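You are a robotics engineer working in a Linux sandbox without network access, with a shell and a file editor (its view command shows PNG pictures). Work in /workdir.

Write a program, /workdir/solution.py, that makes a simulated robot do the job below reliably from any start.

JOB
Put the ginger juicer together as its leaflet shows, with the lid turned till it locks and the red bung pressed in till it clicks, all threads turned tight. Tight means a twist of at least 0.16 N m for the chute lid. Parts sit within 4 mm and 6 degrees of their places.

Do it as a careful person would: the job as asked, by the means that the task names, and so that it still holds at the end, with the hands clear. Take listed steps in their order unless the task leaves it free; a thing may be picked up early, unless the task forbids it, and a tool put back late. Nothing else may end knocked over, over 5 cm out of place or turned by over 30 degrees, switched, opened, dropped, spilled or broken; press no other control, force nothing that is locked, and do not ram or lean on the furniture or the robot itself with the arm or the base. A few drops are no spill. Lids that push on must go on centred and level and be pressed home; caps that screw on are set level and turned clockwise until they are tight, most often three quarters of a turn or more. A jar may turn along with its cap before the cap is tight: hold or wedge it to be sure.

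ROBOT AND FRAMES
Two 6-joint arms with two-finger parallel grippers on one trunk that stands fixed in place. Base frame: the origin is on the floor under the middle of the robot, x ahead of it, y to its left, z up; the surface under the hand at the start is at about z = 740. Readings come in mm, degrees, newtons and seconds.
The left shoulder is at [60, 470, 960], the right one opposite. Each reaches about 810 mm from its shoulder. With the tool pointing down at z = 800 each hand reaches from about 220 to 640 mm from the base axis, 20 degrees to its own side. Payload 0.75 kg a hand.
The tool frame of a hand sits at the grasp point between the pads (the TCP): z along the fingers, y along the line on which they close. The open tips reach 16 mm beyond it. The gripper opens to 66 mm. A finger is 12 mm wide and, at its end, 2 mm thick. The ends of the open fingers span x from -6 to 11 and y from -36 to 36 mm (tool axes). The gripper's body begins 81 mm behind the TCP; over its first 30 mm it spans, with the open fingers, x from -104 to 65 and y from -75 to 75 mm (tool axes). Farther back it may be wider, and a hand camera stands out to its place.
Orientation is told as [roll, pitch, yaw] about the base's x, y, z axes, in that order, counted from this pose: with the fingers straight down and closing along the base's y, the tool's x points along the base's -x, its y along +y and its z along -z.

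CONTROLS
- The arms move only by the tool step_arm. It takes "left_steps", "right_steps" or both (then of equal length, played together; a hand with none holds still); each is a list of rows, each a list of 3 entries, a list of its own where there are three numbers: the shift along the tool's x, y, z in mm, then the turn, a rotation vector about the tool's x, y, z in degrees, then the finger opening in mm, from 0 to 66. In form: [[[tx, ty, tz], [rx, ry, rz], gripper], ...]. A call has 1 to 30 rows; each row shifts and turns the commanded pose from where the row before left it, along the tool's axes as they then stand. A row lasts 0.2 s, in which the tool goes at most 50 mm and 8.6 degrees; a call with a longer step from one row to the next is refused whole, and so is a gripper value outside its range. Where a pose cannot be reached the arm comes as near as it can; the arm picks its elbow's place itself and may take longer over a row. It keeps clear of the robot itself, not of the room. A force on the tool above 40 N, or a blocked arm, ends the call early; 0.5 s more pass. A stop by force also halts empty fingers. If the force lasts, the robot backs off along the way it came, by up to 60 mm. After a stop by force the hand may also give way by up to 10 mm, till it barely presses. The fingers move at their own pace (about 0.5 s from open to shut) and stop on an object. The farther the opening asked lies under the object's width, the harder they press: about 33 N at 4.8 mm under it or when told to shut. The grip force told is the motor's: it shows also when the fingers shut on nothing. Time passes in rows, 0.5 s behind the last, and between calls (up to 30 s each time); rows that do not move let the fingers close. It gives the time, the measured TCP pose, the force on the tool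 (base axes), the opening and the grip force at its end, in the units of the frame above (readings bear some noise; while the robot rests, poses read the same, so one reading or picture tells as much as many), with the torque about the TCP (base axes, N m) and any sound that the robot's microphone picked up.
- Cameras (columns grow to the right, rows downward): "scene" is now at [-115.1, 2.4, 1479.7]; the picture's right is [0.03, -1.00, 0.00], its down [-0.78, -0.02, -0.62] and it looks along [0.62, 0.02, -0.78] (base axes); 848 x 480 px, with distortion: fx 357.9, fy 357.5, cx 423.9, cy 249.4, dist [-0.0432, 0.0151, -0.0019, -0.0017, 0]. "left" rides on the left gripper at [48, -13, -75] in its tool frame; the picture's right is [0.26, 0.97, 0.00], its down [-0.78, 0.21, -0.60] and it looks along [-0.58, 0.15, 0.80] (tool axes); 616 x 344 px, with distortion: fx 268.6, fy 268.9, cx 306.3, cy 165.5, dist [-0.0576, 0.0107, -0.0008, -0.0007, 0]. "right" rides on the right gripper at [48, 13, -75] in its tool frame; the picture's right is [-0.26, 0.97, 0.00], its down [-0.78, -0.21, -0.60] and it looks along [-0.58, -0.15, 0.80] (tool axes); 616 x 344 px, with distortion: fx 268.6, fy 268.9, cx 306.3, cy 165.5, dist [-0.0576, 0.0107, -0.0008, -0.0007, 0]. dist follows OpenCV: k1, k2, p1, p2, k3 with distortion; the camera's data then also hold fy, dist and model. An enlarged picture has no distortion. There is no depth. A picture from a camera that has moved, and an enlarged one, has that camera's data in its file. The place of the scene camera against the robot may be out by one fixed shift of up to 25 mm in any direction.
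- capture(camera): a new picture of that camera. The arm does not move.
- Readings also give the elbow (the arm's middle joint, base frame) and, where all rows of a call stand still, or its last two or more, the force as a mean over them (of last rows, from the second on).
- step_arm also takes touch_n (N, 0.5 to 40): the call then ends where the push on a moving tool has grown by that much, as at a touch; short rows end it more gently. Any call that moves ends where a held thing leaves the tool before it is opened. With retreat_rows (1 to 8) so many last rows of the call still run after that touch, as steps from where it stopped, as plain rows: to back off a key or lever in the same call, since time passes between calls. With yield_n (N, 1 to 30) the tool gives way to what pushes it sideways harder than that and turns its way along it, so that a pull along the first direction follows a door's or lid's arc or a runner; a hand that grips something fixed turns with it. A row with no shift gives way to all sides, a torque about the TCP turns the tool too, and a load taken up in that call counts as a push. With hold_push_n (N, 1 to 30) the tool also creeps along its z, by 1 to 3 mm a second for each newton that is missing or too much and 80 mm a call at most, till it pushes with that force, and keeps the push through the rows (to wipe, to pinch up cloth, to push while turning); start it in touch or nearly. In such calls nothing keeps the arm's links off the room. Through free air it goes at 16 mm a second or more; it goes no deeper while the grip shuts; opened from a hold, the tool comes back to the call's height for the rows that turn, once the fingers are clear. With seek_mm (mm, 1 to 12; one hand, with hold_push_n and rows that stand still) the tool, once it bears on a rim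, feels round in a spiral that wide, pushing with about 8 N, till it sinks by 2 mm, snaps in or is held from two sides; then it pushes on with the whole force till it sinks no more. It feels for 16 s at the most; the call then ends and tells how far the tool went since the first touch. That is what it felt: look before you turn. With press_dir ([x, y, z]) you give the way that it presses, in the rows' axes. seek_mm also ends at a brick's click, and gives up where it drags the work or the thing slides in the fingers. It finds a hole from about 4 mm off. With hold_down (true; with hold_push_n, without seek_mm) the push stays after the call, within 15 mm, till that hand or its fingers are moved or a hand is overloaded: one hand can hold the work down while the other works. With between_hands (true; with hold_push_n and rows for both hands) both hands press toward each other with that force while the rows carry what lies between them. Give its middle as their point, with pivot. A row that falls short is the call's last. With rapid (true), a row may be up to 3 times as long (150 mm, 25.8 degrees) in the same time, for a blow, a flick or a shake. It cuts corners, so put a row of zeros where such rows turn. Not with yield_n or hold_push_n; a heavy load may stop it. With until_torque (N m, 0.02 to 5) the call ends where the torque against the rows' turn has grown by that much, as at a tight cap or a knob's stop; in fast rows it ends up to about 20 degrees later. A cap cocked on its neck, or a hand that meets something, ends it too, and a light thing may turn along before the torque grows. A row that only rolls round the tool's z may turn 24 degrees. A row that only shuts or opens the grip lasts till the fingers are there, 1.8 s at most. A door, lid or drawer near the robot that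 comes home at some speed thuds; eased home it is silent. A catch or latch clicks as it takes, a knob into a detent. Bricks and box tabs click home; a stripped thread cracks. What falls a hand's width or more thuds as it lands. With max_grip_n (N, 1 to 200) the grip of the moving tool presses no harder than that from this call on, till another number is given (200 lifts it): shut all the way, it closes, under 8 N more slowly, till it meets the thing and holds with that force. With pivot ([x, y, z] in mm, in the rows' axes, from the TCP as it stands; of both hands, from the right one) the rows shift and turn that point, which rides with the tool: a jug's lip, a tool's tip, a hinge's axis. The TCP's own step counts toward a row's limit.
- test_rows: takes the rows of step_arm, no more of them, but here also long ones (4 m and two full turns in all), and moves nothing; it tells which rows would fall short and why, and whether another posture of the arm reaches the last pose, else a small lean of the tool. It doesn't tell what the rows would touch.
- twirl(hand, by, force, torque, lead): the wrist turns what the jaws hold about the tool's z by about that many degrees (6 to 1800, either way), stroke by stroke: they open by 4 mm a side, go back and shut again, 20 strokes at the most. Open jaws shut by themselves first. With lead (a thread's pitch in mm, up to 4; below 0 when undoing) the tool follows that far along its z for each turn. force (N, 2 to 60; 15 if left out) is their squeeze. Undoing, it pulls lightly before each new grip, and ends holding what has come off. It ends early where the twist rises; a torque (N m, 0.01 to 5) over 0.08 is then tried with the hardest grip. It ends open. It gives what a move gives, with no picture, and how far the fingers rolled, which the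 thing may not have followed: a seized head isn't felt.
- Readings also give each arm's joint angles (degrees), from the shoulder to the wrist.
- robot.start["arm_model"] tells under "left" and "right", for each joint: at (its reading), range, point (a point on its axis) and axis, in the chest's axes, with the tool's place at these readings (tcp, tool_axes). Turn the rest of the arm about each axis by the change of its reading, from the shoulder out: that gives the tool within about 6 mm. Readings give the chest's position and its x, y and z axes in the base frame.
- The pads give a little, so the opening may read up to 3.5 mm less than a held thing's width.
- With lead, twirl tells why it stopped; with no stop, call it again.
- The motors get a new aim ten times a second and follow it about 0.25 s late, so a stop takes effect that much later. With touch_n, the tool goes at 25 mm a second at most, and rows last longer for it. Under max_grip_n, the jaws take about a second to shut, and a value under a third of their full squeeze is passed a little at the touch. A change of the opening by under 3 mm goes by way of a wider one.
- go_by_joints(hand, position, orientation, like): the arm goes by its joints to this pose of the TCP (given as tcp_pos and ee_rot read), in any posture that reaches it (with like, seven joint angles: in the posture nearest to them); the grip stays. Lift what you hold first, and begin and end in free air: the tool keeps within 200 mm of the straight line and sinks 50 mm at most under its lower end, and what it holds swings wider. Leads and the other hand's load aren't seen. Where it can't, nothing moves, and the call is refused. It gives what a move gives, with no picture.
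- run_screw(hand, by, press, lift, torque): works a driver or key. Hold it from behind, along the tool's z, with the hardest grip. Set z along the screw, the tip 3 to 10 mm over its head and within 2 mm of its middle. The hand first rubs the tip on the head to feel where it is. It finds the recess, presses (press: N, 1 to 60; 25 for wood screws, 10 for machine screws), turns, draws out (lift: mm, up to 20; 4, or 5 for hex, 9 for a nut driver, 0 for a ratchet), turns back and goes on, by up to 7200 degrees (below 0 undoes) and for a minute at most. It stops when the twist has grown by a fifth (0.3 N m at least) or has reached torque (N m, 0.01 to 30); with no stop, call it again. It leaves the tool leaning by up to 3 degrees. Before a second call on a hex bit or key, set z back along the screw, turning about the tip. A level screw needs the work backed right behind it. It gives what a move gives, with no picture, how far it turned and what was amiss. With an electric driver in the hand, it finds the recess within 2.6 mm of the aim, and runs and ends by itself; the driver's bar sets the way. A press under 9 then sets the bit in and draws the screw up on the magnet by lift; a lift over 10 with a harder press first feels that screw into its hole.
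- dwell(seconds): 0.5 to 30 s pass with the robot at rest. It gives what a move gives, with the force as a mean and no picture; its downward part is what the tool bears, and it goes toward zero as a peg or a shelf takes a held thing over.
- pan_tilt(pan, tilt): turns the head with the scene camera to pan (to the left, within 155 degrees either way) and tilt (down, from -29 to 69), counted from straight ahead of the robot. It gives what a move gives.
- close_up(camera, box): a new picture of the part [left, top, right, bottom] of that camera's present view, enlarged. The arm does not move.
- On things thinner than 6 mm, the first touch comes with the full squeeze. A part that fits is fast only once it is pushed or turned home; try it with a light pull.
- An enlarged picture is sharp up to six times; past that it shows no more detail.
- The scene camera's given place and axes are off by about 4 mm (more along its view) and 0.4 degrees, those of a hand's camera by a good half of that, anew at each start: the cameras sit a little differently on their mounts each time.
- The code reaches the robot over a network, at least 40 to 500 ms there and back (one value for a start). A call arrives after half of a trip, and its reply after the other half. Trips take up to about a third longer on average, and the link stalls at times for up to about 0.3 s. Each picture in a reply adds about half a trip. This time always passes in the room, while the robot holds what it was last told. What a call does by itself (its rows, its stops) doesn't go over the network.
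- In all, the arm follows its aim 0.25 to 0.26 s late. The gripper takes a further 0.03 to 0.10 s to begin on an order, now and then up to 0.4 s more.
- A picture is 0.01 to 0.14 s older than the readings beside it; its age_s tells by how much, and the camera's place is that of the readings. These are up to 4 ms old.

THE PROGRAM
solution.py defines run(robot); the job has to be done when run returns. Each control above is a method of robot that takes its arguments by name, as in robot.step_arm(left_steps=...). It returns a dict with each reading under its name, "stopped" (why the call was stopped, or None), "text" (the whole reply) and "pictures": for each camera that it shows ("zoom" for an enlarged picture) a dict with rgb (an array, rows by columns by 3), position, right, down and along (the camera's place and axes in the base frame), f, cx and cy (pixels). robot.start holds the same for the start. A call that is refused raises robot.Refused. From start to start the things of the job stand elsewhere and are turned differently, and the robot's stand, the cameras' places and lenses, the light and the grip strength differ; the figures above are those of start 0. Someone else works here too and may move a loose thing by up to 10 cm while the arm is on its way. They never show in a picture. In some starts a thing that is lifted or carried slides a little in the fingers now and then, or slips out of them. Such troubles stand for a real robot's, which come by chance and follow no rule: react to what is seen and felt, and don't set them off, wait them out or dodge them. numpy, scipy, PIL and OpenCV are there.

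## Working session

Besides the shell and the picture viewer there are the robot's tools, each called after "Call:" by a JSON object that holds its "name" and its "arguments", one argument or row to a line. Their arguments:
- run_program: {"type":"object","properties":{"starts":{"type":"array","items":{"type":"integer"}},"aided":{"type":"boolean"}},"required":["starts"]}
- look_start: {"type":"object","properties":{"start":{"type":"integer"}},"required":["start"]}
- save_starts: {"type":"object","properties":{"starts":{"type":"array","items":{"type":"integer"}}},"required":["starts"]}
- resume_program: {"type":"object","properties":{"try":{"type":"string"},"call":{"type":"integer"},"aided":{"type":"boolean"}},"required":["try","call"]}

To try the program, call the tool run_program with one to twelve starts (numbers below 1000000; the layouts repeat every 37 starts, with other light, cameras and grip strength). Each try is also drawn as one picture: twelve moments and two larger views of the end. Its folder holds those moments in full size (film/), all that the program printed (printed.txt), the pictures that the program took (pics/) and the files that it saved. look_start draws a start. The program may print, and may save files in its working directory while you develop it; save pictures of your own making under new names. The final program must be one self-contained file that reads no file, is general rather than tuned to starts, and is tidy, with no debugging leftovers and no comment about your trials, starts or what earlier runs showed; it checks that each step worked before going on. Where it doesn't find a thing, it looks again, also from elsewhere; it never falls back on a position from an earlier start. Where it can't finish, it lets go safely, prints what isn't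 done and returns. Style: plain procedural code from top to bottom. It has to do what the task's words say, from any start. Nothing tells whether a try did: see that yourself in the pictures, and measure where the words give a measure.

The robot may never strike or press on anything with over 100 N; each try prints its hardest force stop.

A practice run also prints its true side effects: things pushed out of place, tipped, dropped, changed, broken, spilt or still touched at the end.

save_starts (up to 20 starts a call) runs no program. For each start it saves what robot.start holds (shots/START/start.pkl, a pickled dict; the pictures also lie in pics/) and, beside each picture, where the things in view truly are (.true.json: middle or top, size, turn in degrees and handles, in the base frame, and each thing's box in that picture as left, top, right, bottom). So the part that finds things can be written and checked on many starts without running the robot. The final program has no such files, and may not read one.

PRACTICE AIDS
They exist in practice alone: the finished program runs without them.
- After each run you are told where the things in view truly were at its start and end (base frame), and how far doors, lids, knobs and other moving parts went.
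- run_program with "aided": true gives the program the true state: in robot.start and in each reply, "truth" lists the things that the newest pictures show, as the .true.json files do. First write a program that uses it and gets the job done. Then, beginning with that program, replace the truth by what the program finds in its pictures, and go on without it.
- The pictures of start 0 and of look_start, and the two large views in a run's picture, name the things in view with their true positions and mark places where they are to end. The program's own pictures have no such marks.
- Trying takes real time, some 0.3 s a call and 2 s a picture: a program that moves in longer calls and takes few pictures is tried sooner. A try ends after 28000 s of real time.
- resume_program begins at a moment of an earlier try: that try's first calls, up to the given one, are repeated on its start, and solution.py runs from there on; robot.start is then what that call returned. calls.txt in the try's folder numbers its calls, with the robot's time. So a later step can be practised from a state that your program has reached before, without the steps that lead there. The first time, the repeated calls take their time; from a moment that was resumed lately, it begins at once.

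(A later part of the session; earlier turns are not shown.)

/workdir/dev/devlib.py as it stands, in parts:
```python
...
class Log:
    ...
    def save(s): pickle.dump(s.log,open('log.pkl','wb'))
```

View /tmp/m.png

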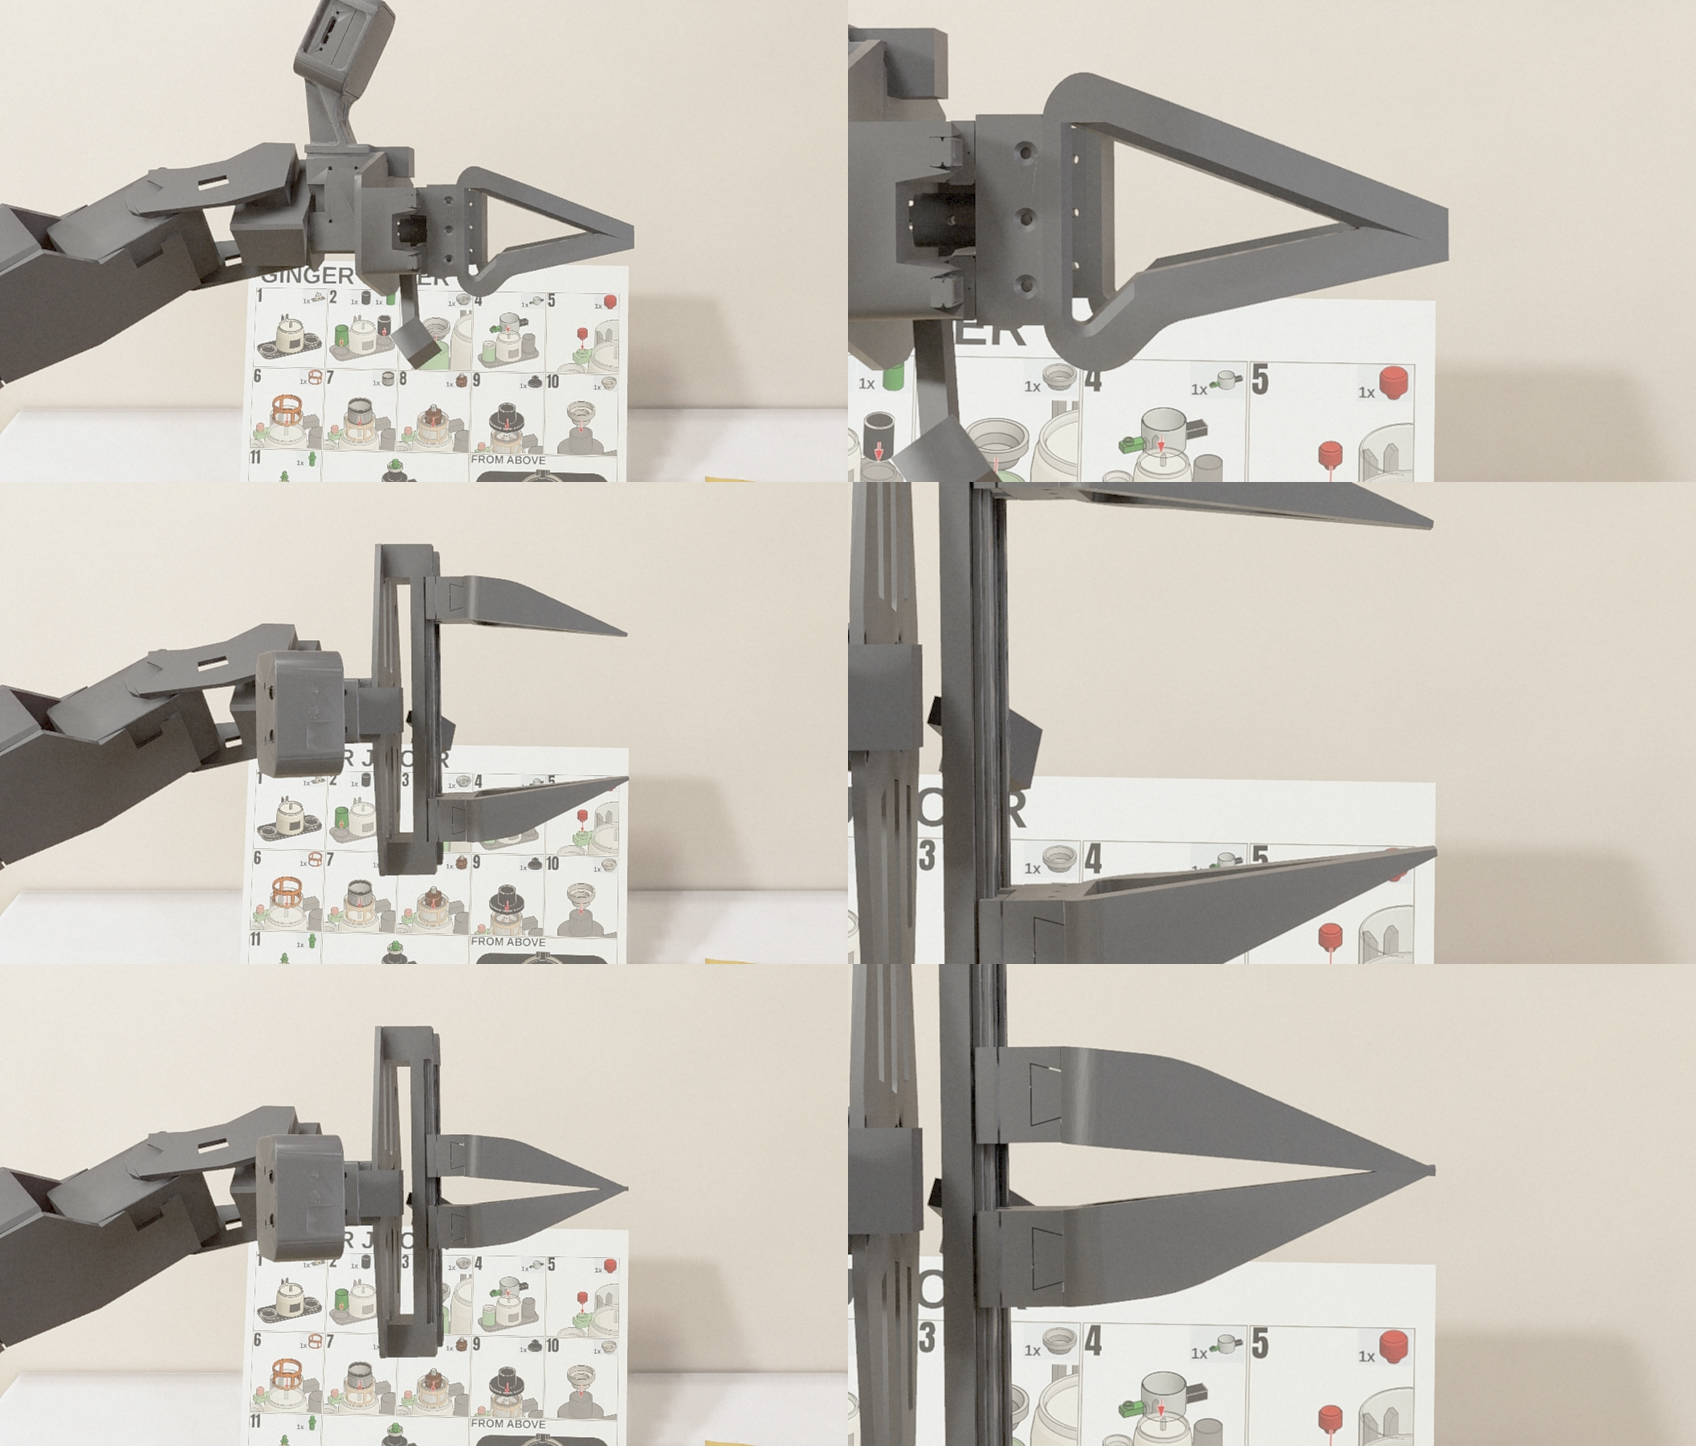

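```bash
cd /workdir
mkdir -p src; cat > src/10_geometry.py <<'E'
import cv2
import numpy as np
from scipy.ndimage import maximum_filter
from scipy.spatial import ConvexHull
from scipy.spatial.transform import Rotation

UP = np.array([0.0, 0.0, 1.0])


# ---------------------------------------------------------------- poses

def unit(v):
    v = np.asarray(v, float)
    return v / np.maximum(np.linalg.norm(v, axis=-1, keepdims=True), 1e-12)


def turn(vector_deg):
    return cv2.Rodrigues(np.radians(np.asarray(vector_deg, float)))[0]


def turn_of(R):
    return Rotation.from_matrix(R).as_rotvec(degrees=True)


def frame(p=(0, 0, 0), R=None):
    T = np.eye(4)
    T[:3, 3] = p
    if R is not None:
        T[:3, :3] = R
    return T


def inverse(T):
    return frame(-T[:3, :3].T @ T[:3, 3], T[:3, :3].T)


def apply(T, points):
    return np.asarray(points, float) @ T[:3, :3].T + T[:3, 3]


def twist(six, pivot):
    """The motion that shifts by six[:3] (mm) and turns by six[3:] (degrees) about the pivot."""
    R = turn(six[3:])
    return frame(pivot + six[:3] - R @ pivot, R)


def angle_between(a, b):
    return float(np.degrees(np.arccos(np.clip(unit(a) @ unit(b), -1, 1))))


def swing(a, b):
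    """The shortest rotation that takes direction a to direction b."""
    axis = np.cross(a, b)
    if np.linalg.norm(axis) < 1e-9:
        axis = np.cross(a, [0.8, 0.6, 0.0])
    return turn(unit(axis) * angle_between(a, b))


def heading(degrees):
    return np.array([np.cos(np.radians(degrees)), np.sin(np.radians(degrees)), 0.0])


def bearing(v):
    return float(np.degrees(np.arctan2(v[1], v[0])))


def wrap(degrees):
    return (degrees + 180.0) % 360.0 - 180.0


# ---------------------------------------------------------------- solids

def lathe(profile, colour, at=(0, 0), drawn=True):
    """A solid of revolution. The profile (radius, height) runs up the outside and down the inside."""
    a = np.array(profile, float)
    b = np.roll(a, -1, axis=0)
    normal = unit(np.c_[b[:, 1] - a[:, 1], a[:, 0] - b[:, 0]])
    before = np.roll(normal, 1, axis=0)
    centre = np.array([at[0], at[1], 0.0])
    edges = [np.zeros((0, 10))]
    for (r, z), n0, n1 in zip(a, before, normal):
        if drawn and r > 0 and n0 @ n1 < 0.9:
            phi = np.linspace(0, 2 * np.pi, int(24 + 1.2 * r), endpoint=False)
            out = np.c_[np.cos(phi), np.sin(phi), 0 * phi]
            n = unit(n0 + n1)
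            edges.append(np.c_[centre + r * out + z * UP, np.cross(UP, out), n[0] * out + n[1] * UP, np.ones_like(phi)])
    used = a[:, 0] + b[:, 0] > 0
    return dict(a=a[used], b=b[used], normal=normal[used], centre=centre, colour=colour, drawn=drawn,
                edges=np.vstack(edges), profile=a)


def block(corners, colour, drawn=True, pitch=4.0):
    """The convex solid around some points."""
    corners = np.array(corners, float)
    hull = ConvexHull(corners)
    edges = [np.zeros((0, 10))]
    for i, (face, others) in enumerate(zip(hull.simplices, hull.neighbors)):
        for k, j in enumerate(others):
            n0, n1 = hull.equations[i, :3], hull.equations[j, :3]
            if drawn and j > i and n0 @ n1 < 0.85:
                p, q = corners[np.delete(face, k)]
                count = int(np.clip(np.linalg.norm(q - p) / pitch, 1, 40))
                s = (np.arange(count)[:, None] + 0.5) / count
                edges.append(np.c_[p + s * (q - p), np.tile(np.r_[unit(q - p), unit(n0 + n1), 1.0], (count, 1))])
    planes = np.unique(hull.equations.round(6), axis=0)
    return dict(planes=planes, corners=corners[hull.vertices], colour=colour, drawn=drawn, edges=np.vstack(edges))


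def box(x, y, z, colour, **options):
    return block([(a, b, c) for a in x for b in y for c in z], colour, **options)


def slab(half_x, half_y, radius, z, colour, **options):
    """A plate with rounded corners."""
    outline = [(sx * (half_x - radius + radius * np.cos(a)), sy * (half_y - radius + radius * np.sin(a)))
               for sx in (-1, 1) for sy in (-1, 1) for a in np.radians(np.arange(0, 91, 22.5))]
    return block([(x, y, h) for x, y in outline for h in z], colour, **options)


def skin_of(solid, pitch=5.0):
    """Points all over a solid's surface, with their normals."""
    out = []
    if 'planes' in solid:
        hull = ConvexHull(solid['corners'])
        for face, plane in zip(hull.simplices, hull.equations):
            p, q, r = solid['corners'][face]
            n = int(np.clip(max(np.linalg.norm(q - p), np.linalg.norm(r - p), np.linalg.norm(r - q)) / pitch, 1, 30))
            out += [np.r_[p + (q - p) * i / n + (r - p) * j / n, plane[:3]] for i in range(n + 1) for j in range(n + 1 - i)]
        out = np.array(out)
        return out[np.unique(np.round(out[:, :3] / (0.7 * pitch)), axis=0, return_index=True)[1]]
    for a, b, n in zip(solid['a'], solid['b'], solid['normal']):
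        count = int(np.ceil(np.linalg.norm(b - a) / pitch))
        for r, z in a + (b - a) * (np.arange(count)[:, None] + 0.5) / count:
            phi = np.linspace(0, 2 * np.pi, int(4 + 2 * np.pi * r / pitch), endpoint=False)
            radial = np.c_[np.cos(phi), np.sin(phi), 0 * phi]
            out.append(np.c_[solid['centre'] + r * radial + z * UP, n[0] * radial + n[1] * UP])
    return np.vstack(out)


def shape(*solids, pitch=5.0):
    """A rigid thing made of solids, with its creases, its surface points and its bounding ball."""
    skins = [skin_of(s, pitch) for s in solids]
    skin = np.vstack(skins)
    middle = (skin[:, :3].min(0) + skin[:, :3].max(0)) / 2
    return dict(solids=solids, edges=np.vstack([s['edges'] for s in solids]), skin=skin, middle=middle,
                colours=np.concatenate([[s['colour']] * len(k) for s, k in zip(solids, skins)]),
                reach=np.linalg.norm(skin[:, :3] - middle, axis=1).max() + 3)


def hides(form, points, eye):
    """Which points (in the shape's frame) the shape hides from the eye."""
    hidden = np.zeros(len(points), bool)
    ray = eye - points
    s = np.clip(((form['middle'] - points) * ray).sum(1) / (ray * ray).sum(1), 0, 1)
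    near = np.flatnonzero(np.linalg.norm(points + s[:, None] * ray - form['middle'], axis=1) < form['reach'])
    for solid in form['solids']:
        if solid['colour'] == 'clear' or not len(near):
            continue
        o, d = points[near], ray[near]
        if 'planes' in solid:
            height = o @ solid['planes'][:, :3].T + solid['planes'][:, 3]
            rate = d @ solid['planes'][:, :3].T + 1e-9
            t = -height / rate
            hit = np.maximum(np.where(rate < 0, t, 0).max(1), 0) < np.minimum(np.where(rate > 0, t, 1).min(1), 1)
        else:
            o = o - solid['centre']
            z0 = solid['a'][:, 1]
            rise = solid['b'][:, 1] - z0
            rise = np.where(np.abs(rise) < 0.01, 0.01, rise)
            slope = (solid['b'][:, 0] - solid['a'][:, 0]) / rise
            r, dr = solid['a'][:, 0] + slope * (o[:, 2:] - z0), slope * d[:, 2:]
            A = (d[:, :2] ** 2).sum(1)[:, None] - dr * dr + 1e-9
            B = (o[:, :2] * d[:, :2]).sum(1)[:, None] - r * dr
            disc = B * B - A * ((o[:, :2] ** 2).sum(1)[:, None] - r * r)
            root = np.sqrt(np.maximum(disc, 0))
            hit = np.zeros(len(near), bool)
            for t in ((-B - root) / A, (-B + root) / A):
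                along = (o[:, 2:] + t * d[:, 2:] - z0) / rise
                hit |= ((disc > 0) & (t > 0) & (t < 1) & (along >= 0) & (along <= 1)).any(1)
        hidden[near[hit]] = True
        near = near[~hit]
    return hidden


def outline_of(form, eye):
    """Creases and contour lines seen from the eye: rows of point, tangent, outward normal, weight."""
    rows = [form['edges']]
    for solid in form['solids']:
        if 'planes' in solid or not solid['drawn']:
            continue
        e = eye - solid['centre']
        away, towards = max(np.hypot(e[0], e[1]), 1e-6), np.arctan2(e[1], e[0])
        for a, b, n in zip(solid['a'], solid['b'], solid['normal']):
            count = int(np.linalg.norm(b - a) / 3.0)
            c = (a[0] - n[1] / n[0] * (e[2] - a[1])) / away if n[0] > 0.1 else 9
            if count and abs(c) < 0.98:
                rz = a + (b - a) * (np.arange(count)[:, None] + 0.5) / count
                for phi in (towards + np.arccos(c), towards - np.arccos(c)):
                    out = np.array([np.cos(phi), np.sin(phi), 0.0])
                    same = np.r_[n[0] * UP - n[1] * out, n[0] * out + n[1] * UP, 1.0]
                    rows.append(np.c_[solid['centre'] + rz[:, :1] * out + rz[:, 1:] * UP, np.tile(same, (count, 1))])
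    return np.vstack(rows)


def gap_to(form, points):
    """Distance of points (in the shape's frame) from the shape; negative inside."""
    gap = np.full(len(points), 1e3)
    for solid in form['solids']:
        if 'planes' in solid:
            own = (points @ solid['planes'][:, :3].T + solid['planes'][:, 3]).max(1)
        else:
            q = points - solid['centre']
            r, z = np.hypot(q[:, 0], q[:, 1])[:, None], q[:, 2:]
            (r0, z0), (dr, dz) = solid['a'].T, (solid['b'] - solid['a']).T
            s = np.clip(((r - r0) * dr + (z - z0) * dz) / (dr * dr + dz * dz), 0, 1)
            own = np.hypot(r - r0 - s * dr, z - z0 - s * dz).min(1)
            crossed = ((z0 > z) != (z0 + dz > z)) & (r < r0 + dr * (z - z0) / np.where(dz == 0, 1, dz))
            own = np.where(crossed.sum(1) % 2, -own, own)
        gap = np.minimum(gap, own)
    return gap

E
cat > src/30_fitting.py <<'E'

# ---------------------------------------------------------------- fitting models to pictures

def view_of(picture):
    R = np.column_stack([picture['right'], picture['down'], picture['along']]).astype(float)
    u, _, vt = np.linalg.svd(R)
    return dict(T=frame(picture['position'], u @ vt), image=np.asarray(picture['rgb'], np.float32)[..., :3],
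                f=np.array([picture['f'], picture.get('fy', picture['f'])]), c=np.array([picture['cx'], picture['cy']]),
                dist=np.array(picture.get('dist', np.zeros(5)), float))


def project(view, points):
    """Pixels and depths of points in the room."""
    p = (np.atleast_2d(points) - view['T'][:3, 3]) @ view['T'][:3, :3]
    x, y = np.clip(p[:, :2] / np.maximum(p[:, 2:], 1.0), -2, 2).T
    k1, k2, p1, p2, k3 = view['dist']
    r2 = x * x + y * y
    grow = 1 + r2 * (k1 + r2 * (k2 + r2 * k3))
    bent = np.c_[x * grow + 2 * p1 * x * y + p2 * (r2 + 2 * x * x), y * grow + p1 * (r2 + 2 * y * y) + 2 * p2 * x * y]
    return bent * view['f'] + view['c'] - PIXEL_CENTRE, p[:, 2]


PIXEL_CENTRE = 0.5


def in_picture(view, pixels, depth, margin=3):
    h, w = view['image'].shape[:2]
    return (depth > 25) & (pixels > margin).all(1) & (pixels[:, 0] < w - 1 - margin) & (pixels[:, 1] < h - 1 - margin)


def unhidden(view, points, bodies):
    free = np.ones(len(points), bool)
    for body in bodies:
        back = inverse(body['T'])
        free[free] = ~hides(body['shape'], apply(back, points[free]), apply(back, view['T'][:3, 3]))
    return free


def edges_in(view, body, others=()):
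    """The visible edge points of a body: places in the room, pixels, and normals in the picture."""
    T = body['T']
    rows = outline_of(body['shape'], apply(inverse(T), view['T'][:3, 3]))
    points = apply(T, rows[:, :3])
    pixels, depth = project(view, points)
    keep = in_picture(view, pixels, depth)
    lifted = apply(T, rows[keep, :3] + 0.25 * rows[keep, 6:9])
    keep[keep] = unhidden(view, lifted, [body] + [b for b in others if b is not body])
    points, pixels = points[keep], pixels[keep]
    along = unit(project(view, points + 0.1 * rows[keep, 3:6] @ T[:3, :3].T)[0] - pixels)
    return points, pixels, np.c_[-along[:, 1], along[:, 0]]


def edge_profiles(view, pixels, normals, span):
    """How strongly the picture changes across each edge point, from -span to span pixels along its normal."""
    steps = np.arange(-span - 1, span + 2, dtype=np.float32)
    line = pixels[:, None] + steps[None, :, None] * normals[:, None]
    side = np.c_[normals[:, 1], -normals[:, 0]][:, None]
    colour = sum(cv2.remap(view['image'], (line + k * side).astype(np.float32), None, cv2.INTER_LINEAR,
                           borderMode=cv2.BORDER_REPLICATE) for k in (-2, -1, 0, 1, 2)) / 5
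    level = (colour[:, 2:] + colour[:, :-2]).mean(2) / 2
    return np.linalg.norm(colour[:, 2:] - colour[:, :-2], axis=2) / np.sqrt(0.4 + level / 200)


def edge_peaks(profiles, span, count=6):
    """The best few edges on each profile: offsets in pixels and strengths from 0 to 1."""
    left, mid, right = profiles[:, :-2], profiles[:, 1:-1], profiles[:, 2:]
    power = np.maximum(mid - 4.0, 0)
    strength = np.where((mid > left) & (mid >= right), power / (power + 14.0), 0)
    offset = np.arange(-span + 1, span) + 0.5 * (left - right) / np.minimum(left - 2 * mid + right, -1e-6)
    best = np.argsort(-strength, axis=1)[:, :count]
    strength = np.take_along_axis(strength, best, 1)
    return np.where(strength > 0, np.take_along_axis(offset, best, 1), 1e3), strength


def freedom(members, pivot, mm, degrees, axes=None):
    """Bodies and views that may be off together, by about so many mm along and degrees about three axes."""
    axes = np.eye(3) if axes is None else axes
    root = np.zeros((6, 6))
    root[:3, :3], root[3:, 3:] = axes * np.broadcast_to(mm, 3), axes * np.broadcast_to(degrees, 3)
    return dict(members=list(members), pivot=np.array(pivot, float), root=root)


def gather(views, bodies, others, freedoms, spread, widest):
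    """Edge evidence for all bodies in all views, and how each edge point moves with the unknowns."""
    found = []
    for v, view in enumerate(views):
        for b, body in enumerate(bodies):
            signs = [any(m is body for m in f['members']) - any(m is view for m in f['members']) for f in freedoms]
            if freedoms and not any(signs):
                continue
            points, pixels, normals = edges_in(view, body, list(bodies) + list(others))
            if len(points) < 4:
                continue
            pull = np.column_stack([((project(view, points + 0.1 * e)[0] - pixels) * normals).sum(1) * 10 for e in np.eye(3)])
            J = np.hstack([np.zeros((len(points), 0))] + [
                s * np.c_[pull, np.radians(np.cross(points - f['pivot'], pull))] @ f['root'] for s, f in zip(signs, freedoms)])
            span = int(np.clip(2.5 * np.linalg.norm(J @ spread, axis=1).max() + 4, 5, widest))
            offset, strength = edge_peaks(edge_profiles(view, pixels, normals, span), span)
            found.append((J, offset, strength, np.tile([v, b], (len(points), 1))))
    return [np.concatenate(column) for column in zip(*found)] if found else None


def climb(J, offset, strength, start, steps, widths, trust):
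    """Slide many guesses onto the edges at once; gives them, their scores and the information of the first."""
    J32, offset, strength = J.astype(np.float32), offset.astype(np.float32), strength.astype(np.float32)
    for width in widths:
        width = np.float32(width) * np.ones((len(J), 1), np.float32) if np.isscalar(width) else width[:, None].astype(np.float32)
        miss = offset - (steps.astype(np.float32) @ J32.T)[:, :, None]
        weight = strength * np.exp(np.maximum(-0.5 * (miss / width) ** 2, -30))
        total = weight.sum(2)
        share = trust / (total + 0.15) / width[:, 0] ** 2
        information = (J32.T * (share * total)[:, None]) @ J32 + np.eye(J.shape[1])
        force = (share * (weight * miss).sum(2)) @ J - (start + steps)
        steps = steps + np.linalg.solve(information, force[:, :, None])[:, :, 0]
    score = trust * np.log(total / 0.15 + 1).sum(1) - 0.5 * ((start + steps) ** 2).sum(1)
    return steps, score, information


def fit(views, bodies, freedoms, others=(), guesses=24, rounds=3):
    """Move the members of the freedoms till the bodies' edges lie on the pictures' edges.

    Gives, for each body, the share of its visible edge points that found an edge and their number;
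    each freedom is left with its shift and with the uncertainty that remains.
    """
    size = 6 * len(freedoms)
    members = {id(m): (m, m['T'].copy()) for f in freedoms for m in f['members']}
    state, spread = np.zeros(size), np.eye(size)
    random = np.random.default_rng(0)
    for k in range(rounds):
        evidence = gather(views, bodies, others, freedoms, spread, 45)
        if evidence is None:
            break
        J, offset, strength, _ = evidence
        thin = slice(None, None, 1 + len(J) // 450 if k < rounds - 1 else 1)
        J, offset, strength = J[thin], offset[thin], strength[thin]
        sway = np.linalg.norm(J @ spread, axis=1)
        count = guesses if k == 0 else guesses // 3 if k < rounds - 1 else 1
        steps = random.normal(size=(max(count, 1), size)) @ spread.T
        steps[0] = 0
        widths = [np.maximum(sway * s, 1.0) for s in (0.5, 0.5, 0.35, 0.25, 0.18, 0.12, 0.08)] + [1.0, 1.0, 0.8, 0.8]
        steps, score, information = climb(J, offset, strength, state, steps, widths, min(0.6, 120 / len(J)))
        state = state + steps[score.argmax()]
        remaining = np.linalg.inv(information[score.argmax()])
        spread = np.linalg.cholesky(9 * remaining / (k + 1) + np.eye(size) * 0.04 / (k + 1) ** 3)
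        for m, T in members.values():
            m['T'] = T
        for i, f in reversed(list(enumerate(freedoms))):
            own = slice(6 * i, 6 * i + 6)
            f['shift'], f['doubt'] = f['root'] @ state[own], f['root'] @ remaining[own, own] @ f['root'].T
            for m in f['members']:
                m['T'] = twist(f['shift'], f['pivot']) @ m['T']
    for f in freedoms:
        f.setdefault('shift', np.zeros(6))
        f.setdefault('doubt', f['root'] @ f['root'].T)
    return support(views, bodies, others)


def support(views, bodies, others=()):
    """For each body: the share of its visible edge points that lie on an edge of the picture, and their number."""
    evidence = gather(views, bodies, others, [], np.zeros((0, 0)), 5)
    if evidence is None:
        return [(0.0, 0)] * len(bodies)
    _, offset, strength, owner = evidence
    met = ((np.abs(offset) < 1.1) & (strength > 0.15)).any(1)
    return [(float(met[owner[:, 1] == b].sum() / max((owner[:, 1] == b).sum(), 1)), int((owner[:, 1] == b).sum()))
            for b in range(len(bodies))]

E
cat > dev/tools.py <<'E'
import json, glob, pickle, os, time
from PIL import Image
np.set_printoptions(precision=2,suppress=True,linewidth=200)
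def load_view(path):
    path=path.replace('.png','')
    p=json.load(open(path+'.json')); p['rgb']=np.array(Image.open(path+'.png').convert('RGB')); return view_of(p)
def overlay(view,bodies,others=(),crop=None,scale=1,gamma=0.7):
    img=((np.clip(view['image'],0,255)/255)**gamma*255).astype(np.uint8)
    E=[edges_in(view,b,list(bodies)+list(others)) for b in bodies]
    x0=y0=0
    if crop is not None:
        if np.isscalar(crop):
            c=project(view,apply(bodies[0]['T'],bodies[0]['shape']['middle']))[0][0]; x0,y0=int(c[0]-crop/2),int(c[1]-crop/2); w=h=crop
        else: x0,y0,w,h=crop
        img=cv2.warpAffine(img,np.float32([[1,0,-x0],[0,1,-y0]]),(w,h))
    img=cv2.resize(img,None,fx=scale,fy=scale,interpolation=cv2.INTER_CUBIC)
    for P,px,n in E:
        if not len(px): continue
        off,st=edge_peaks(edge_profiles(view,px,n,5),5); met=((np.abs(off)<1.1)&(st>0.15)).any(1)
        for (u,v),m in zip(px,met):
            cv2.circle(img,(int(((u-x0+.5)*scale-.5)*16),int(((v-y0+.5)*scale-.5)*16)),18,(0,90,255) if m else (255,0,255),-1,cv2.LINE_AA,4)
    return img
def sheet(imgs,cols,path='/tmp/m.png'):
    h=max(i.shape[0] for i in imgs); w=max(i.shape[1] for i in imgs)
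    M=np.zeros((h*((len(imgs)+cols-1)//cols),w*cols,3),np.uint8)
    for k,i in enumerate(imgs): M[k//cols*h:k//cols*h+i.shape[0],k%cols*w:k%cols*w+i.shape[1]]=i
    Image.fromarray(M).save(path)
KEY={'juicer base':'base','juice cup':'juice cup','froth sieve':'sieve','pulp cup':'pulp cup','juicing bowl':'bowl','wiper cage':'cage','strainer screen':'strainer','juicer auger':'auger','feed hopper':'hopper','ginger pusher':'pusher','spout bung':'bung','chute lid':'lid','bung holder':'holder','juicer prep board':'board'}
def truth_of(s):
    out={}
    for c in ('scene','left','right'):
        for t in json.load(open(f'/workdir/shots/{s%37}/pics/000_{c}.true.json'))['things']:
            if t['name'] in KEY: out[KEY[t['name']]]=t
    return out
E
cat > dev/load.py <<'E'
import glob as _g
for _f in sorted(_g.glob('/workdir/src/*.py'))+['/workdir/dev/tools.py']:
    exec(compile(open(_f).read(),_f,'exec'),globals())
E
cat > solution.py <<'E'
import numpy as np, json, os, time
def run(robot):
    r=robot.step_arm(left_steps=[[[15,40,-10],[0,0,0],66]]*9, right_steps=[[[15,-40,-10],[0,0,0],66]]*9)
    r=robot.pan_tilt(pan=0,tilt=50)
    r=robot.capture(camera='scene')
    T=r['truth']
    p=r['pictures']['scene']
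    def proj(X):
        d=np.array(X)-p['position']
        x,y=d@p['right']/(d@p['along']),d@p['down']/(d@p['along'])
        k=1+p['dist'][0]*(x*x+y*y)
        return p['cx']+p['f']*x*k,p['cy']+p['f']*y*k
    names=[]
    for t in T:
        if 'board' in t['name'] or 'holder' in t['name'] or 'cloth' in t['name'] or 'leaflet' in t['name']: continue
        u,v=proj(t['centre'])
        h=40
        r=robot.close_up(camera='scene',box=[u-h*848/480,v-h,u+h*848/480,v+h])
        names.append(t['name'])
    json.dump(names,open('names.json','w'))
    for x in (370,620):
        for y in (400,130,-130,-400):
            u,v=proj([x,y,780]); h=75
            robot.close_up(camera='scene',box=[u-h*848/480,v-h,u+h*848/480,v+h])
E
```

```text
(no output)
```

Call:
{"name": "run_program", "arguments": {
  "starts": [0,2,13,25,31],
  "aided": true
}}

```text
start 0: the program ran to its end; ended at 13 s after 23 calls; force stops 0; side effects: none; picture: runs/009_start0/film.png
truly, at the start (base frame, mm): juicer base middle [476.0, 58.0, 816.0], turned -177.0 degrees; juice cup middle [626.0, -222.0, 788.0], turned 3.0 degrees; froth sieve middle [320.0, -245.0, 764.0], turned 24.0 degrees; pulp cup middle [453.0, -217.0, 788.0], turned 36.0 degrees; juicing bowl middle [563.0, 306.0, 783.0], turned -169.0 degrees; wiper cage middle [353.0, 392.0, 772.0], turned 102.0 degrees; strainer screen middle [565.0, -71.0, 779.0], turned 175.0 degrees; juicer auger middle [359.0, 233.0, 780.0], turned 164.0 degrees; feed hopper middle [334.0, -126.0, 768.0], turned 143.0 degrees; ginger pusher middle [426.0, -60.0, 791.0], turned -14.0 degrees; spout bung middle [357.0, -342.0, 769.0], turned -91.0 degrees; chute lid middle [450.0, -417.0, 775.0], turned 62.0 degrees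; bung holder middle [357.0, -342.0, 759.0], turned -91.0 degrees; juicer prep board middle [479.0, -20.0, 746.0], turned -91.0 degrees
truly, at the end (base frame, mm): juicer base middle [476.0, 58.0, 816.0], turned -177.0 degrees; juice cup middle [626.0, -222.0, 788.0], turned 3.0 degrees; froth sieve middle [320.0, -245.0, 764.0], turned 24.0 degrees; pulp cup middle [453.0, -217.0, 788.0], turned 36.0 degrees; juicing bowl middle [563.0, 306.0, 783.0], turned -169.0 degrees; wiper cage middle [353.0, 392.0, 772.0], turned 102.0 degrees; strainer screen middle [565.0, -71.0, 779.0], turned 175.0 degrees; juicer auger middle [359.0, 233.0, 780.0], turned 164.0 degrees; feed hopper middle [334.0, -126.0, 768.0], turned 143.0 degrees; ginger pusher middle [426.0, -60.0, 791.0], turned -14.0 degrees; spout bung middle [357.0, -342.0, 769.0], turned -91.0 degrees; chute lid middle [450.0, -417.0, 775.0], turned 62.0 degrees; bung holder middle [357.0, -342.0, 759.0], turned -91.0 degrees

start 2: the program ran to its end; ended at 6 s after 23 calls; force stops 0; side effects: none; picture: runs/009_start2/film.png
truly, at the start (base frame, mm): juicer base middle [552.0, -24.0, 816.0], turned -54.0 degrees; juice cup middle [580.0, -243.0, 788.0], turned -91.0 degrees; froth sieve middle [459.0, -425.0, 752.0], turned -145.0 degrees; pulp cup middle [360.0, -202.0, 788.0], turned 94.0 degrees; juicing bowl middle [603.0, 246.0, 783.0], turned 6.0 degrees; wiper cage middle [421.0, 349.0, 777.0], turned -36.0 degrees; strainer screen middle [404.0, 195.0, 779.0], turned 46.0 degrees; juicer auger middle [289.0, 371.0, 773.0], turned -167.0 degrees; feed hopper middle [328.0, -30.0, 768.0], turned 110.0 degrees; ginger pusher middle [308.0, -274.0, 791.0],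 turned 76.0 degrees; spout bung middle [353.0, -341.0, 769.0], turned -91.0 degrees; chute lid middle [574.0, -360.0, 778.0], turned 84.0 degrees; juicer prep board middle [472.0, -17.0, 746.0], turned -91.0 degrees; bung holder middle [353.0, -341.0, 759.0], turned -91.0 degrees
truly, at the end (base frame, mm): juicer base middle [552.0, -24.0, 816.0], turned -54.0 degrees; juice cup middle [580.0, -243.0, 788.0], turned -91.0 degrees; froth sieve middle [459.0, -425.0, 752.0], turned -145.0 degrees; pulp cup middle [360.0, -202.0, 788.0], turned 94.0 degrees; juicing bowl middle [603.0, 246.0, 783.0], turned 6.0 degrees; wiper cage middle [421.0, 349.0, 777.0], turned -36.0 degrees; strainer screen middle [404.0, 195.0, 779.0], turned 46.0 degrees; juicer auger middle [289.0, 371.0, 773.0], turned -167.0 degrees; feed hopper middle [328.0, -30.0, 768.0], turned 110.0 degrees; ginger pusher middle [308.0, -274.0, 791.0], turned 76.0 degrees; spout bung middle [353.0, -341.0, 769.0], turned -91.0 degrees; chute lid middle [574.0, -360.0, 778.0], turned 84.0 degrees

start 13: the program ran to its end; ended at 8 s after 23 calls; force stops 0; side effects: none; picture: runs/009_start13/film.png
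truly, at the start (base frame, mm): juicer base middle [543.0, 154.0, 816.0], turned -91.0 degrees; juice cup middle [667.0, 107.0, 783.0], turned 79.0 degrees; froth sieve middle [325.0, -81.0, 764.0], turned -170.0 degrees; pulp cup middle [455.0, -187.0, 788.0], turned -23.0 degrees; juicing bowl middle [519.0, 494.0, 783.0], turned 32.0 degrees; wiper cage middle [411.0, 336.0, 777.0], turned 176.0 degrees; strainer screen middle [408.0, 202.0, 779.0], turned 158.0 degrees; juicer auger middle [340.0, 525.0, 780.0], turned 64.0 degrees; feed hopper middle [377.0, 103.0, 768.0], turned -111.0 degrees; ginger pusher middle [431.0, 24.0, 791.0], turned -158.0 degrees; spout bung middle [360.0, -168.0, 769.0], turned -91.0 degrees; chute lid middle [581.0, -132.0, 778.0], turned -154.0 degrees; bung holder middle [361.0, -168.0, 759.0], turned -91.0 degrees; juicer prep board middle [480.0, 155.0, 746.0], turned -91.0 degrees
truly, at the end (base frame, mm): juicer base middle [543.0, 154.0, 816.0], turned -91.0 degrees; juice cup middle [667.0, 107.0, 783.0], turned 79.0 degrees; froth sieve middle [325.0, -81.0, 764.0], turned -170.0 degrees; pulp cup middle [455.0, -187.0, 788.0], turned -23.0 degrees; juicing bowl middle [519.0, 494.0, 783.0], turned 32.0 degrees; wiper cage middle [411.0, 336.0, 777.0], turned 176.0 degrees; strainer screen middle [408.0, 202.0, 779.0], turned 158.0 degrees; juicer auger middle [340.0, 525.0, 780.0], turned 64.0 degrees; feed hopper middle [377.0, 103.0, 768.0], turned -111.0 degrees; ginger pusher middle [431.0, 24.0, 791.0], turned -158.0 degrees; spout bung middle [360.0, -168.0, 769.0], turned -91.0 degrees; chute lid middle [581.0, -132.0, 778.0], turned -154.0 degrees

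start 25: the program ran to its end; ended at 13 s after 23 calls; force stops 0; side effects: none; picture: runs/009_start25/film.png
truly, at the start (base frame, mm): juicer base middle [492.0, 148.0, 816.0], turned -173.0 degrees; juice cup middle [620.0, -36.0, 788.0], turned -171.0 degrees; froth sieve middle [354.0, -116.0, 764.0], turned -30.0 degrees; pulp cup middle [455.0, -147.0, 788.0], turned -151.0 degrees; juicing bowl middle [619.0, 461.0, 783.0], turned 7.0 degrees; wiper cage middle [401.0, 304.0, 777.0], turned 28.0 degrees; strainer screen middle [554.0, 322.0, 779.0], turned -65.0 degrees; juicer auger middle [324.0, 462.0, 780.0], turned -36.0 degrees; feed hopper middle [342.0, 8.0, 768.0], turned 44.0 degrees; ginger pusher middle [496.0, -38.0, 791.0], turned -42.0 degrees; spout bung middle [372.0, -216.0, 769.0], turned -88.0 degrees; chute lid middle [502.0, -289.0, 774.0], turned 59.0 degrees; bung holder middle [372.0, -216.0, 759.0], turned -88.0 degrees; juicer prep board middle [478.0, 112.0, 746.0], turned -88.0 degrees
truly, at the end (base frame, mm): juicer base middle [492.0, 148.0, 816.0], turned -173.0 degrees; juice cup middle [620.0, -36.0, 788.0], turned -171.0 degrees; froth sieve middle [354.0, -116.0, 764.0], turned -30.0 degrees; pulp cup middle [455.0, -147.0, 788.0], turned -151.0 degrees; juicing bowl middle [619.0, 461.0, 783.0], turned 7.0 degrees; wiper cage middle [401.0, 304.0, 777.0], turned 28.0 degrees; strainer screen middle [554.0, 322.0, 779.0], turned -65.0 degrees; juicer auger middle [324.0, 462.0, 780.0], turned -36.0 degrees; feed hopper middle [342.0, 8.0, 768.0], turned 44.0 degrees; ginger pusher middle [496.0, -38.0, 791.0], turned -42.0 degrees; spout bung middle [372.0, -216.0, 769.0], turned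 -88.0 degrees; chute lid middle [502.0, -289.0, 774.0], turned 59.0 degrees; bung holder middle [372.0, -216.0, 759.0], turned -88.0 degrees

start 31: the program ran to its end; ended at 12 s after 23 calls; force stops 0; side effects: none; picture: runs/009_start31/film.png
truly, at the start (base frame, mm): juicer base middle [493.0, 30.0, 816.0], turned -90.0 degrees; juice cup middle [340.0, -196.0, 788.0], turned 59.0 degrees; froth sieve middle [338.0, -51.0, 764.0], turned 52.0 degrees; pulp cup middle [533.0, -180.0, 788.0], turned -5.0 degrees; juicing bowl middle [535.0, 296.0, 783.0], turned -90.0 degrees; wiper cage middle [285.0, 318.0, 777.0], turned -81.0 degrees; strainer screen middle [402.0, 257.0, 779.0], turned 119.0 degrees; juicer auger middle [286.0, 84.0, 780.0], turned -102.0 degrees; feed hopper middle [314.0, -380.0, 756.0], turned -134.0 degrees; ginger pusher middle [408.0, -377.0, 779.0], turned -144.0 degrees; spout bung middle [315.0, -295.0, 769.0], turned -90.0 degrees; chute lid middle [530.0, -285.0, 778.0], turned -90.0 degrees; juicer prep board middle [430.0, 30.0, 746.0], turned -90.0 degrees; bung holder middle [315.0, -295.0, 759.0], turned -90.0 degrees
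truly, at the end (base frame, mm): juicer base middle [493.0, 30.0, 816.0], turned -90.0 degrees; juice cup middle [340.0, -196.0, 788.0], turned 59.0 degrees; froth sieve middle [338.0, -51.0, 764.0], turned 52.0 degrees; pulp cup middle [533.0, -180.0, 788.0], turned -5.0 degrees; juicing bowl middle [535.0, 296.0, 783.0], turned -90.0 degrees; wiper cage middle [285.0, 318.0, 777.0], turned -81.0 degrees; strainer screen middle [402.0, 257.0, 779.0], turned 119.0 degrees; juicer auger middle [286.0, 84.0, 780.0], turned -102.0 degrees; feed hopper middle [314.0, -380.0, 756.0], turned -134.0 degrees; ginger pusher middle [408.0, -377.0, 779.0], turned -144.0 degrees; spout bung middle [315.0, -295.0, 769.0], turned -90.0 degrees; chute lid middle [530.0, -285.0, 778.0], turned -90.0 degrees
```

```bash
cd /workdir; cat > dev/calib1.py <<'E'
exec(open('/workdir/dev/load.py').read())
def tube(r,ri,z0,z1,c='x'): return lathe([(ri,z0),(r,z0),(r,z1),(ri,z1)],c)
S={'juice cup':shape(tube(28.5,25.5,0,72)),'pulp cup':shape(tube(28.5,25.5,0,72)),'sieve':shape(tube(29,25,14,24)),'hopper':shape(tube(29.5,26,22,32)),
   'strainer':shape(tube(34,30.5,47,55)),'cage':shape(tube(39.5,35.5,42,50),tube(39.5,35.5,0,6)),'lid':shape(tube(49.5,20,0,14),tube(23,19.5,14,52)),'bung':shape(tube(10.5,0.01,8,22))}
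OUT={}
for s in (0,2,13,25,31):
    d=f'/workdir/runs/009_start{s}'
    names=[KEY[n] for n in json.load(open(d+'/names.json'))]
    fs=sorted(glob.glob(d+'/pics/*zoom.png'))
    V={n:load_view(f) for n,f in zip(names,fs)}
    tr=truth_of(s)
    B={n:dict(shape=S[n],T=frame([*tr[n]['centre'][:2],tr[n]['foot_top_z'][0]])) for n in S if tr[n]['tilt']==0 and n in V}
    views=[V[n] for n in B]; T0=views[0]['T'].copy()
    for mm,deg in ((8,0.4),(6,0.3)):
        fr=[freedom(list(V.values()),views[0]['T'][:3,3],mm,deg)]+[freedom([b],b['T'][:3,3],[.4,.4,.3],0.01) for b in B.values()]
        t=time.time(); sup=fit(views,list(B.values()),fr,guesses=60)
    D=views[0]['T']@inverse(T0)
    print(s,views[0]['T'][:3,3]-T0[:3,3],turn_of(D[:3,:3]),np.sqrt(np.diag(fr[0]['doubt'])),{n:round(x[0],2) for n,x in zip(B,sup)},round(time.time()-t,1))
    OUT[s]=dict(D=D,files=dict(zip(names,fs)),T={n:b['T'] for n,b in B.items()})
pickle.dump(OUT,open('/workdir/dev/calib1.pkl','wb'))
sheet([overlay(V[n],[B[n]],crop=280,scale=1.5) for n in B],4)
E
python3 dev/calib1.py
```

```text
0 [  1.55 -14.93   2.03] [-0.01 -0.14  0.  ] [1.33 1.82 1.7  0.11 0.11 0.08] {'juice cup': 0.84, 'pulp cup': 0.85, 'sieve': 0.85, 'hopper': 0.78, 'strainer': 0.54, 'bung': 0.35} 0.4
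2 [  2.12 -10.73  -1.64] [-0.5   0.37 -0.2 ] [1.25 1.32 1.14 0.07 0.1  0.05] {'juice cup': 0.86, 'pulp cup': 0.89, 'sieve': 0.9, 'hopper': 0.83, 'strainer': 0.62, 'cage': 0.6, 'lid': 0.63, 'bung': 0.48} 0.6
13 [-2.53 13.4   9.11] [0.17 0.   0.17] [1.27 1.54 1.2  0.08 0.11 0.07] {'pulp cup': 0.9, 'sieve': 0.81, 'hopper': 0.74, 'strainer': 0.51, 'cage': 0.48, 'lid': 0.63, 'bung': 0.47} 0.3
25 [-2.55 15.95 -2.95] [ 0.33 -0.45  0.08] [1.36 1.74 1.36 0.09 0.12 0.07] {'juice cup': 0.77, 'pulp cup': 0.84, 'sieve': 0.87, 'hopper': 0.84, 'strainer': 0.5, 'cage': 0.6, 'bung': 0.49} 0.3
31 [ 5.34 14.24 -1.03] [ 0.   -0.13  0.08] [1.22 1.47 0.98 0.08 0.1  0.06] {'juice cup': 0.9, 'pulp cup': 0.89, 'sieve': 0.84, 'hopper': 0.77, 'strainer': 0.5, 'cage': 0.48, 'lid': 0.48, 'bung': 0.44} 0.4
```

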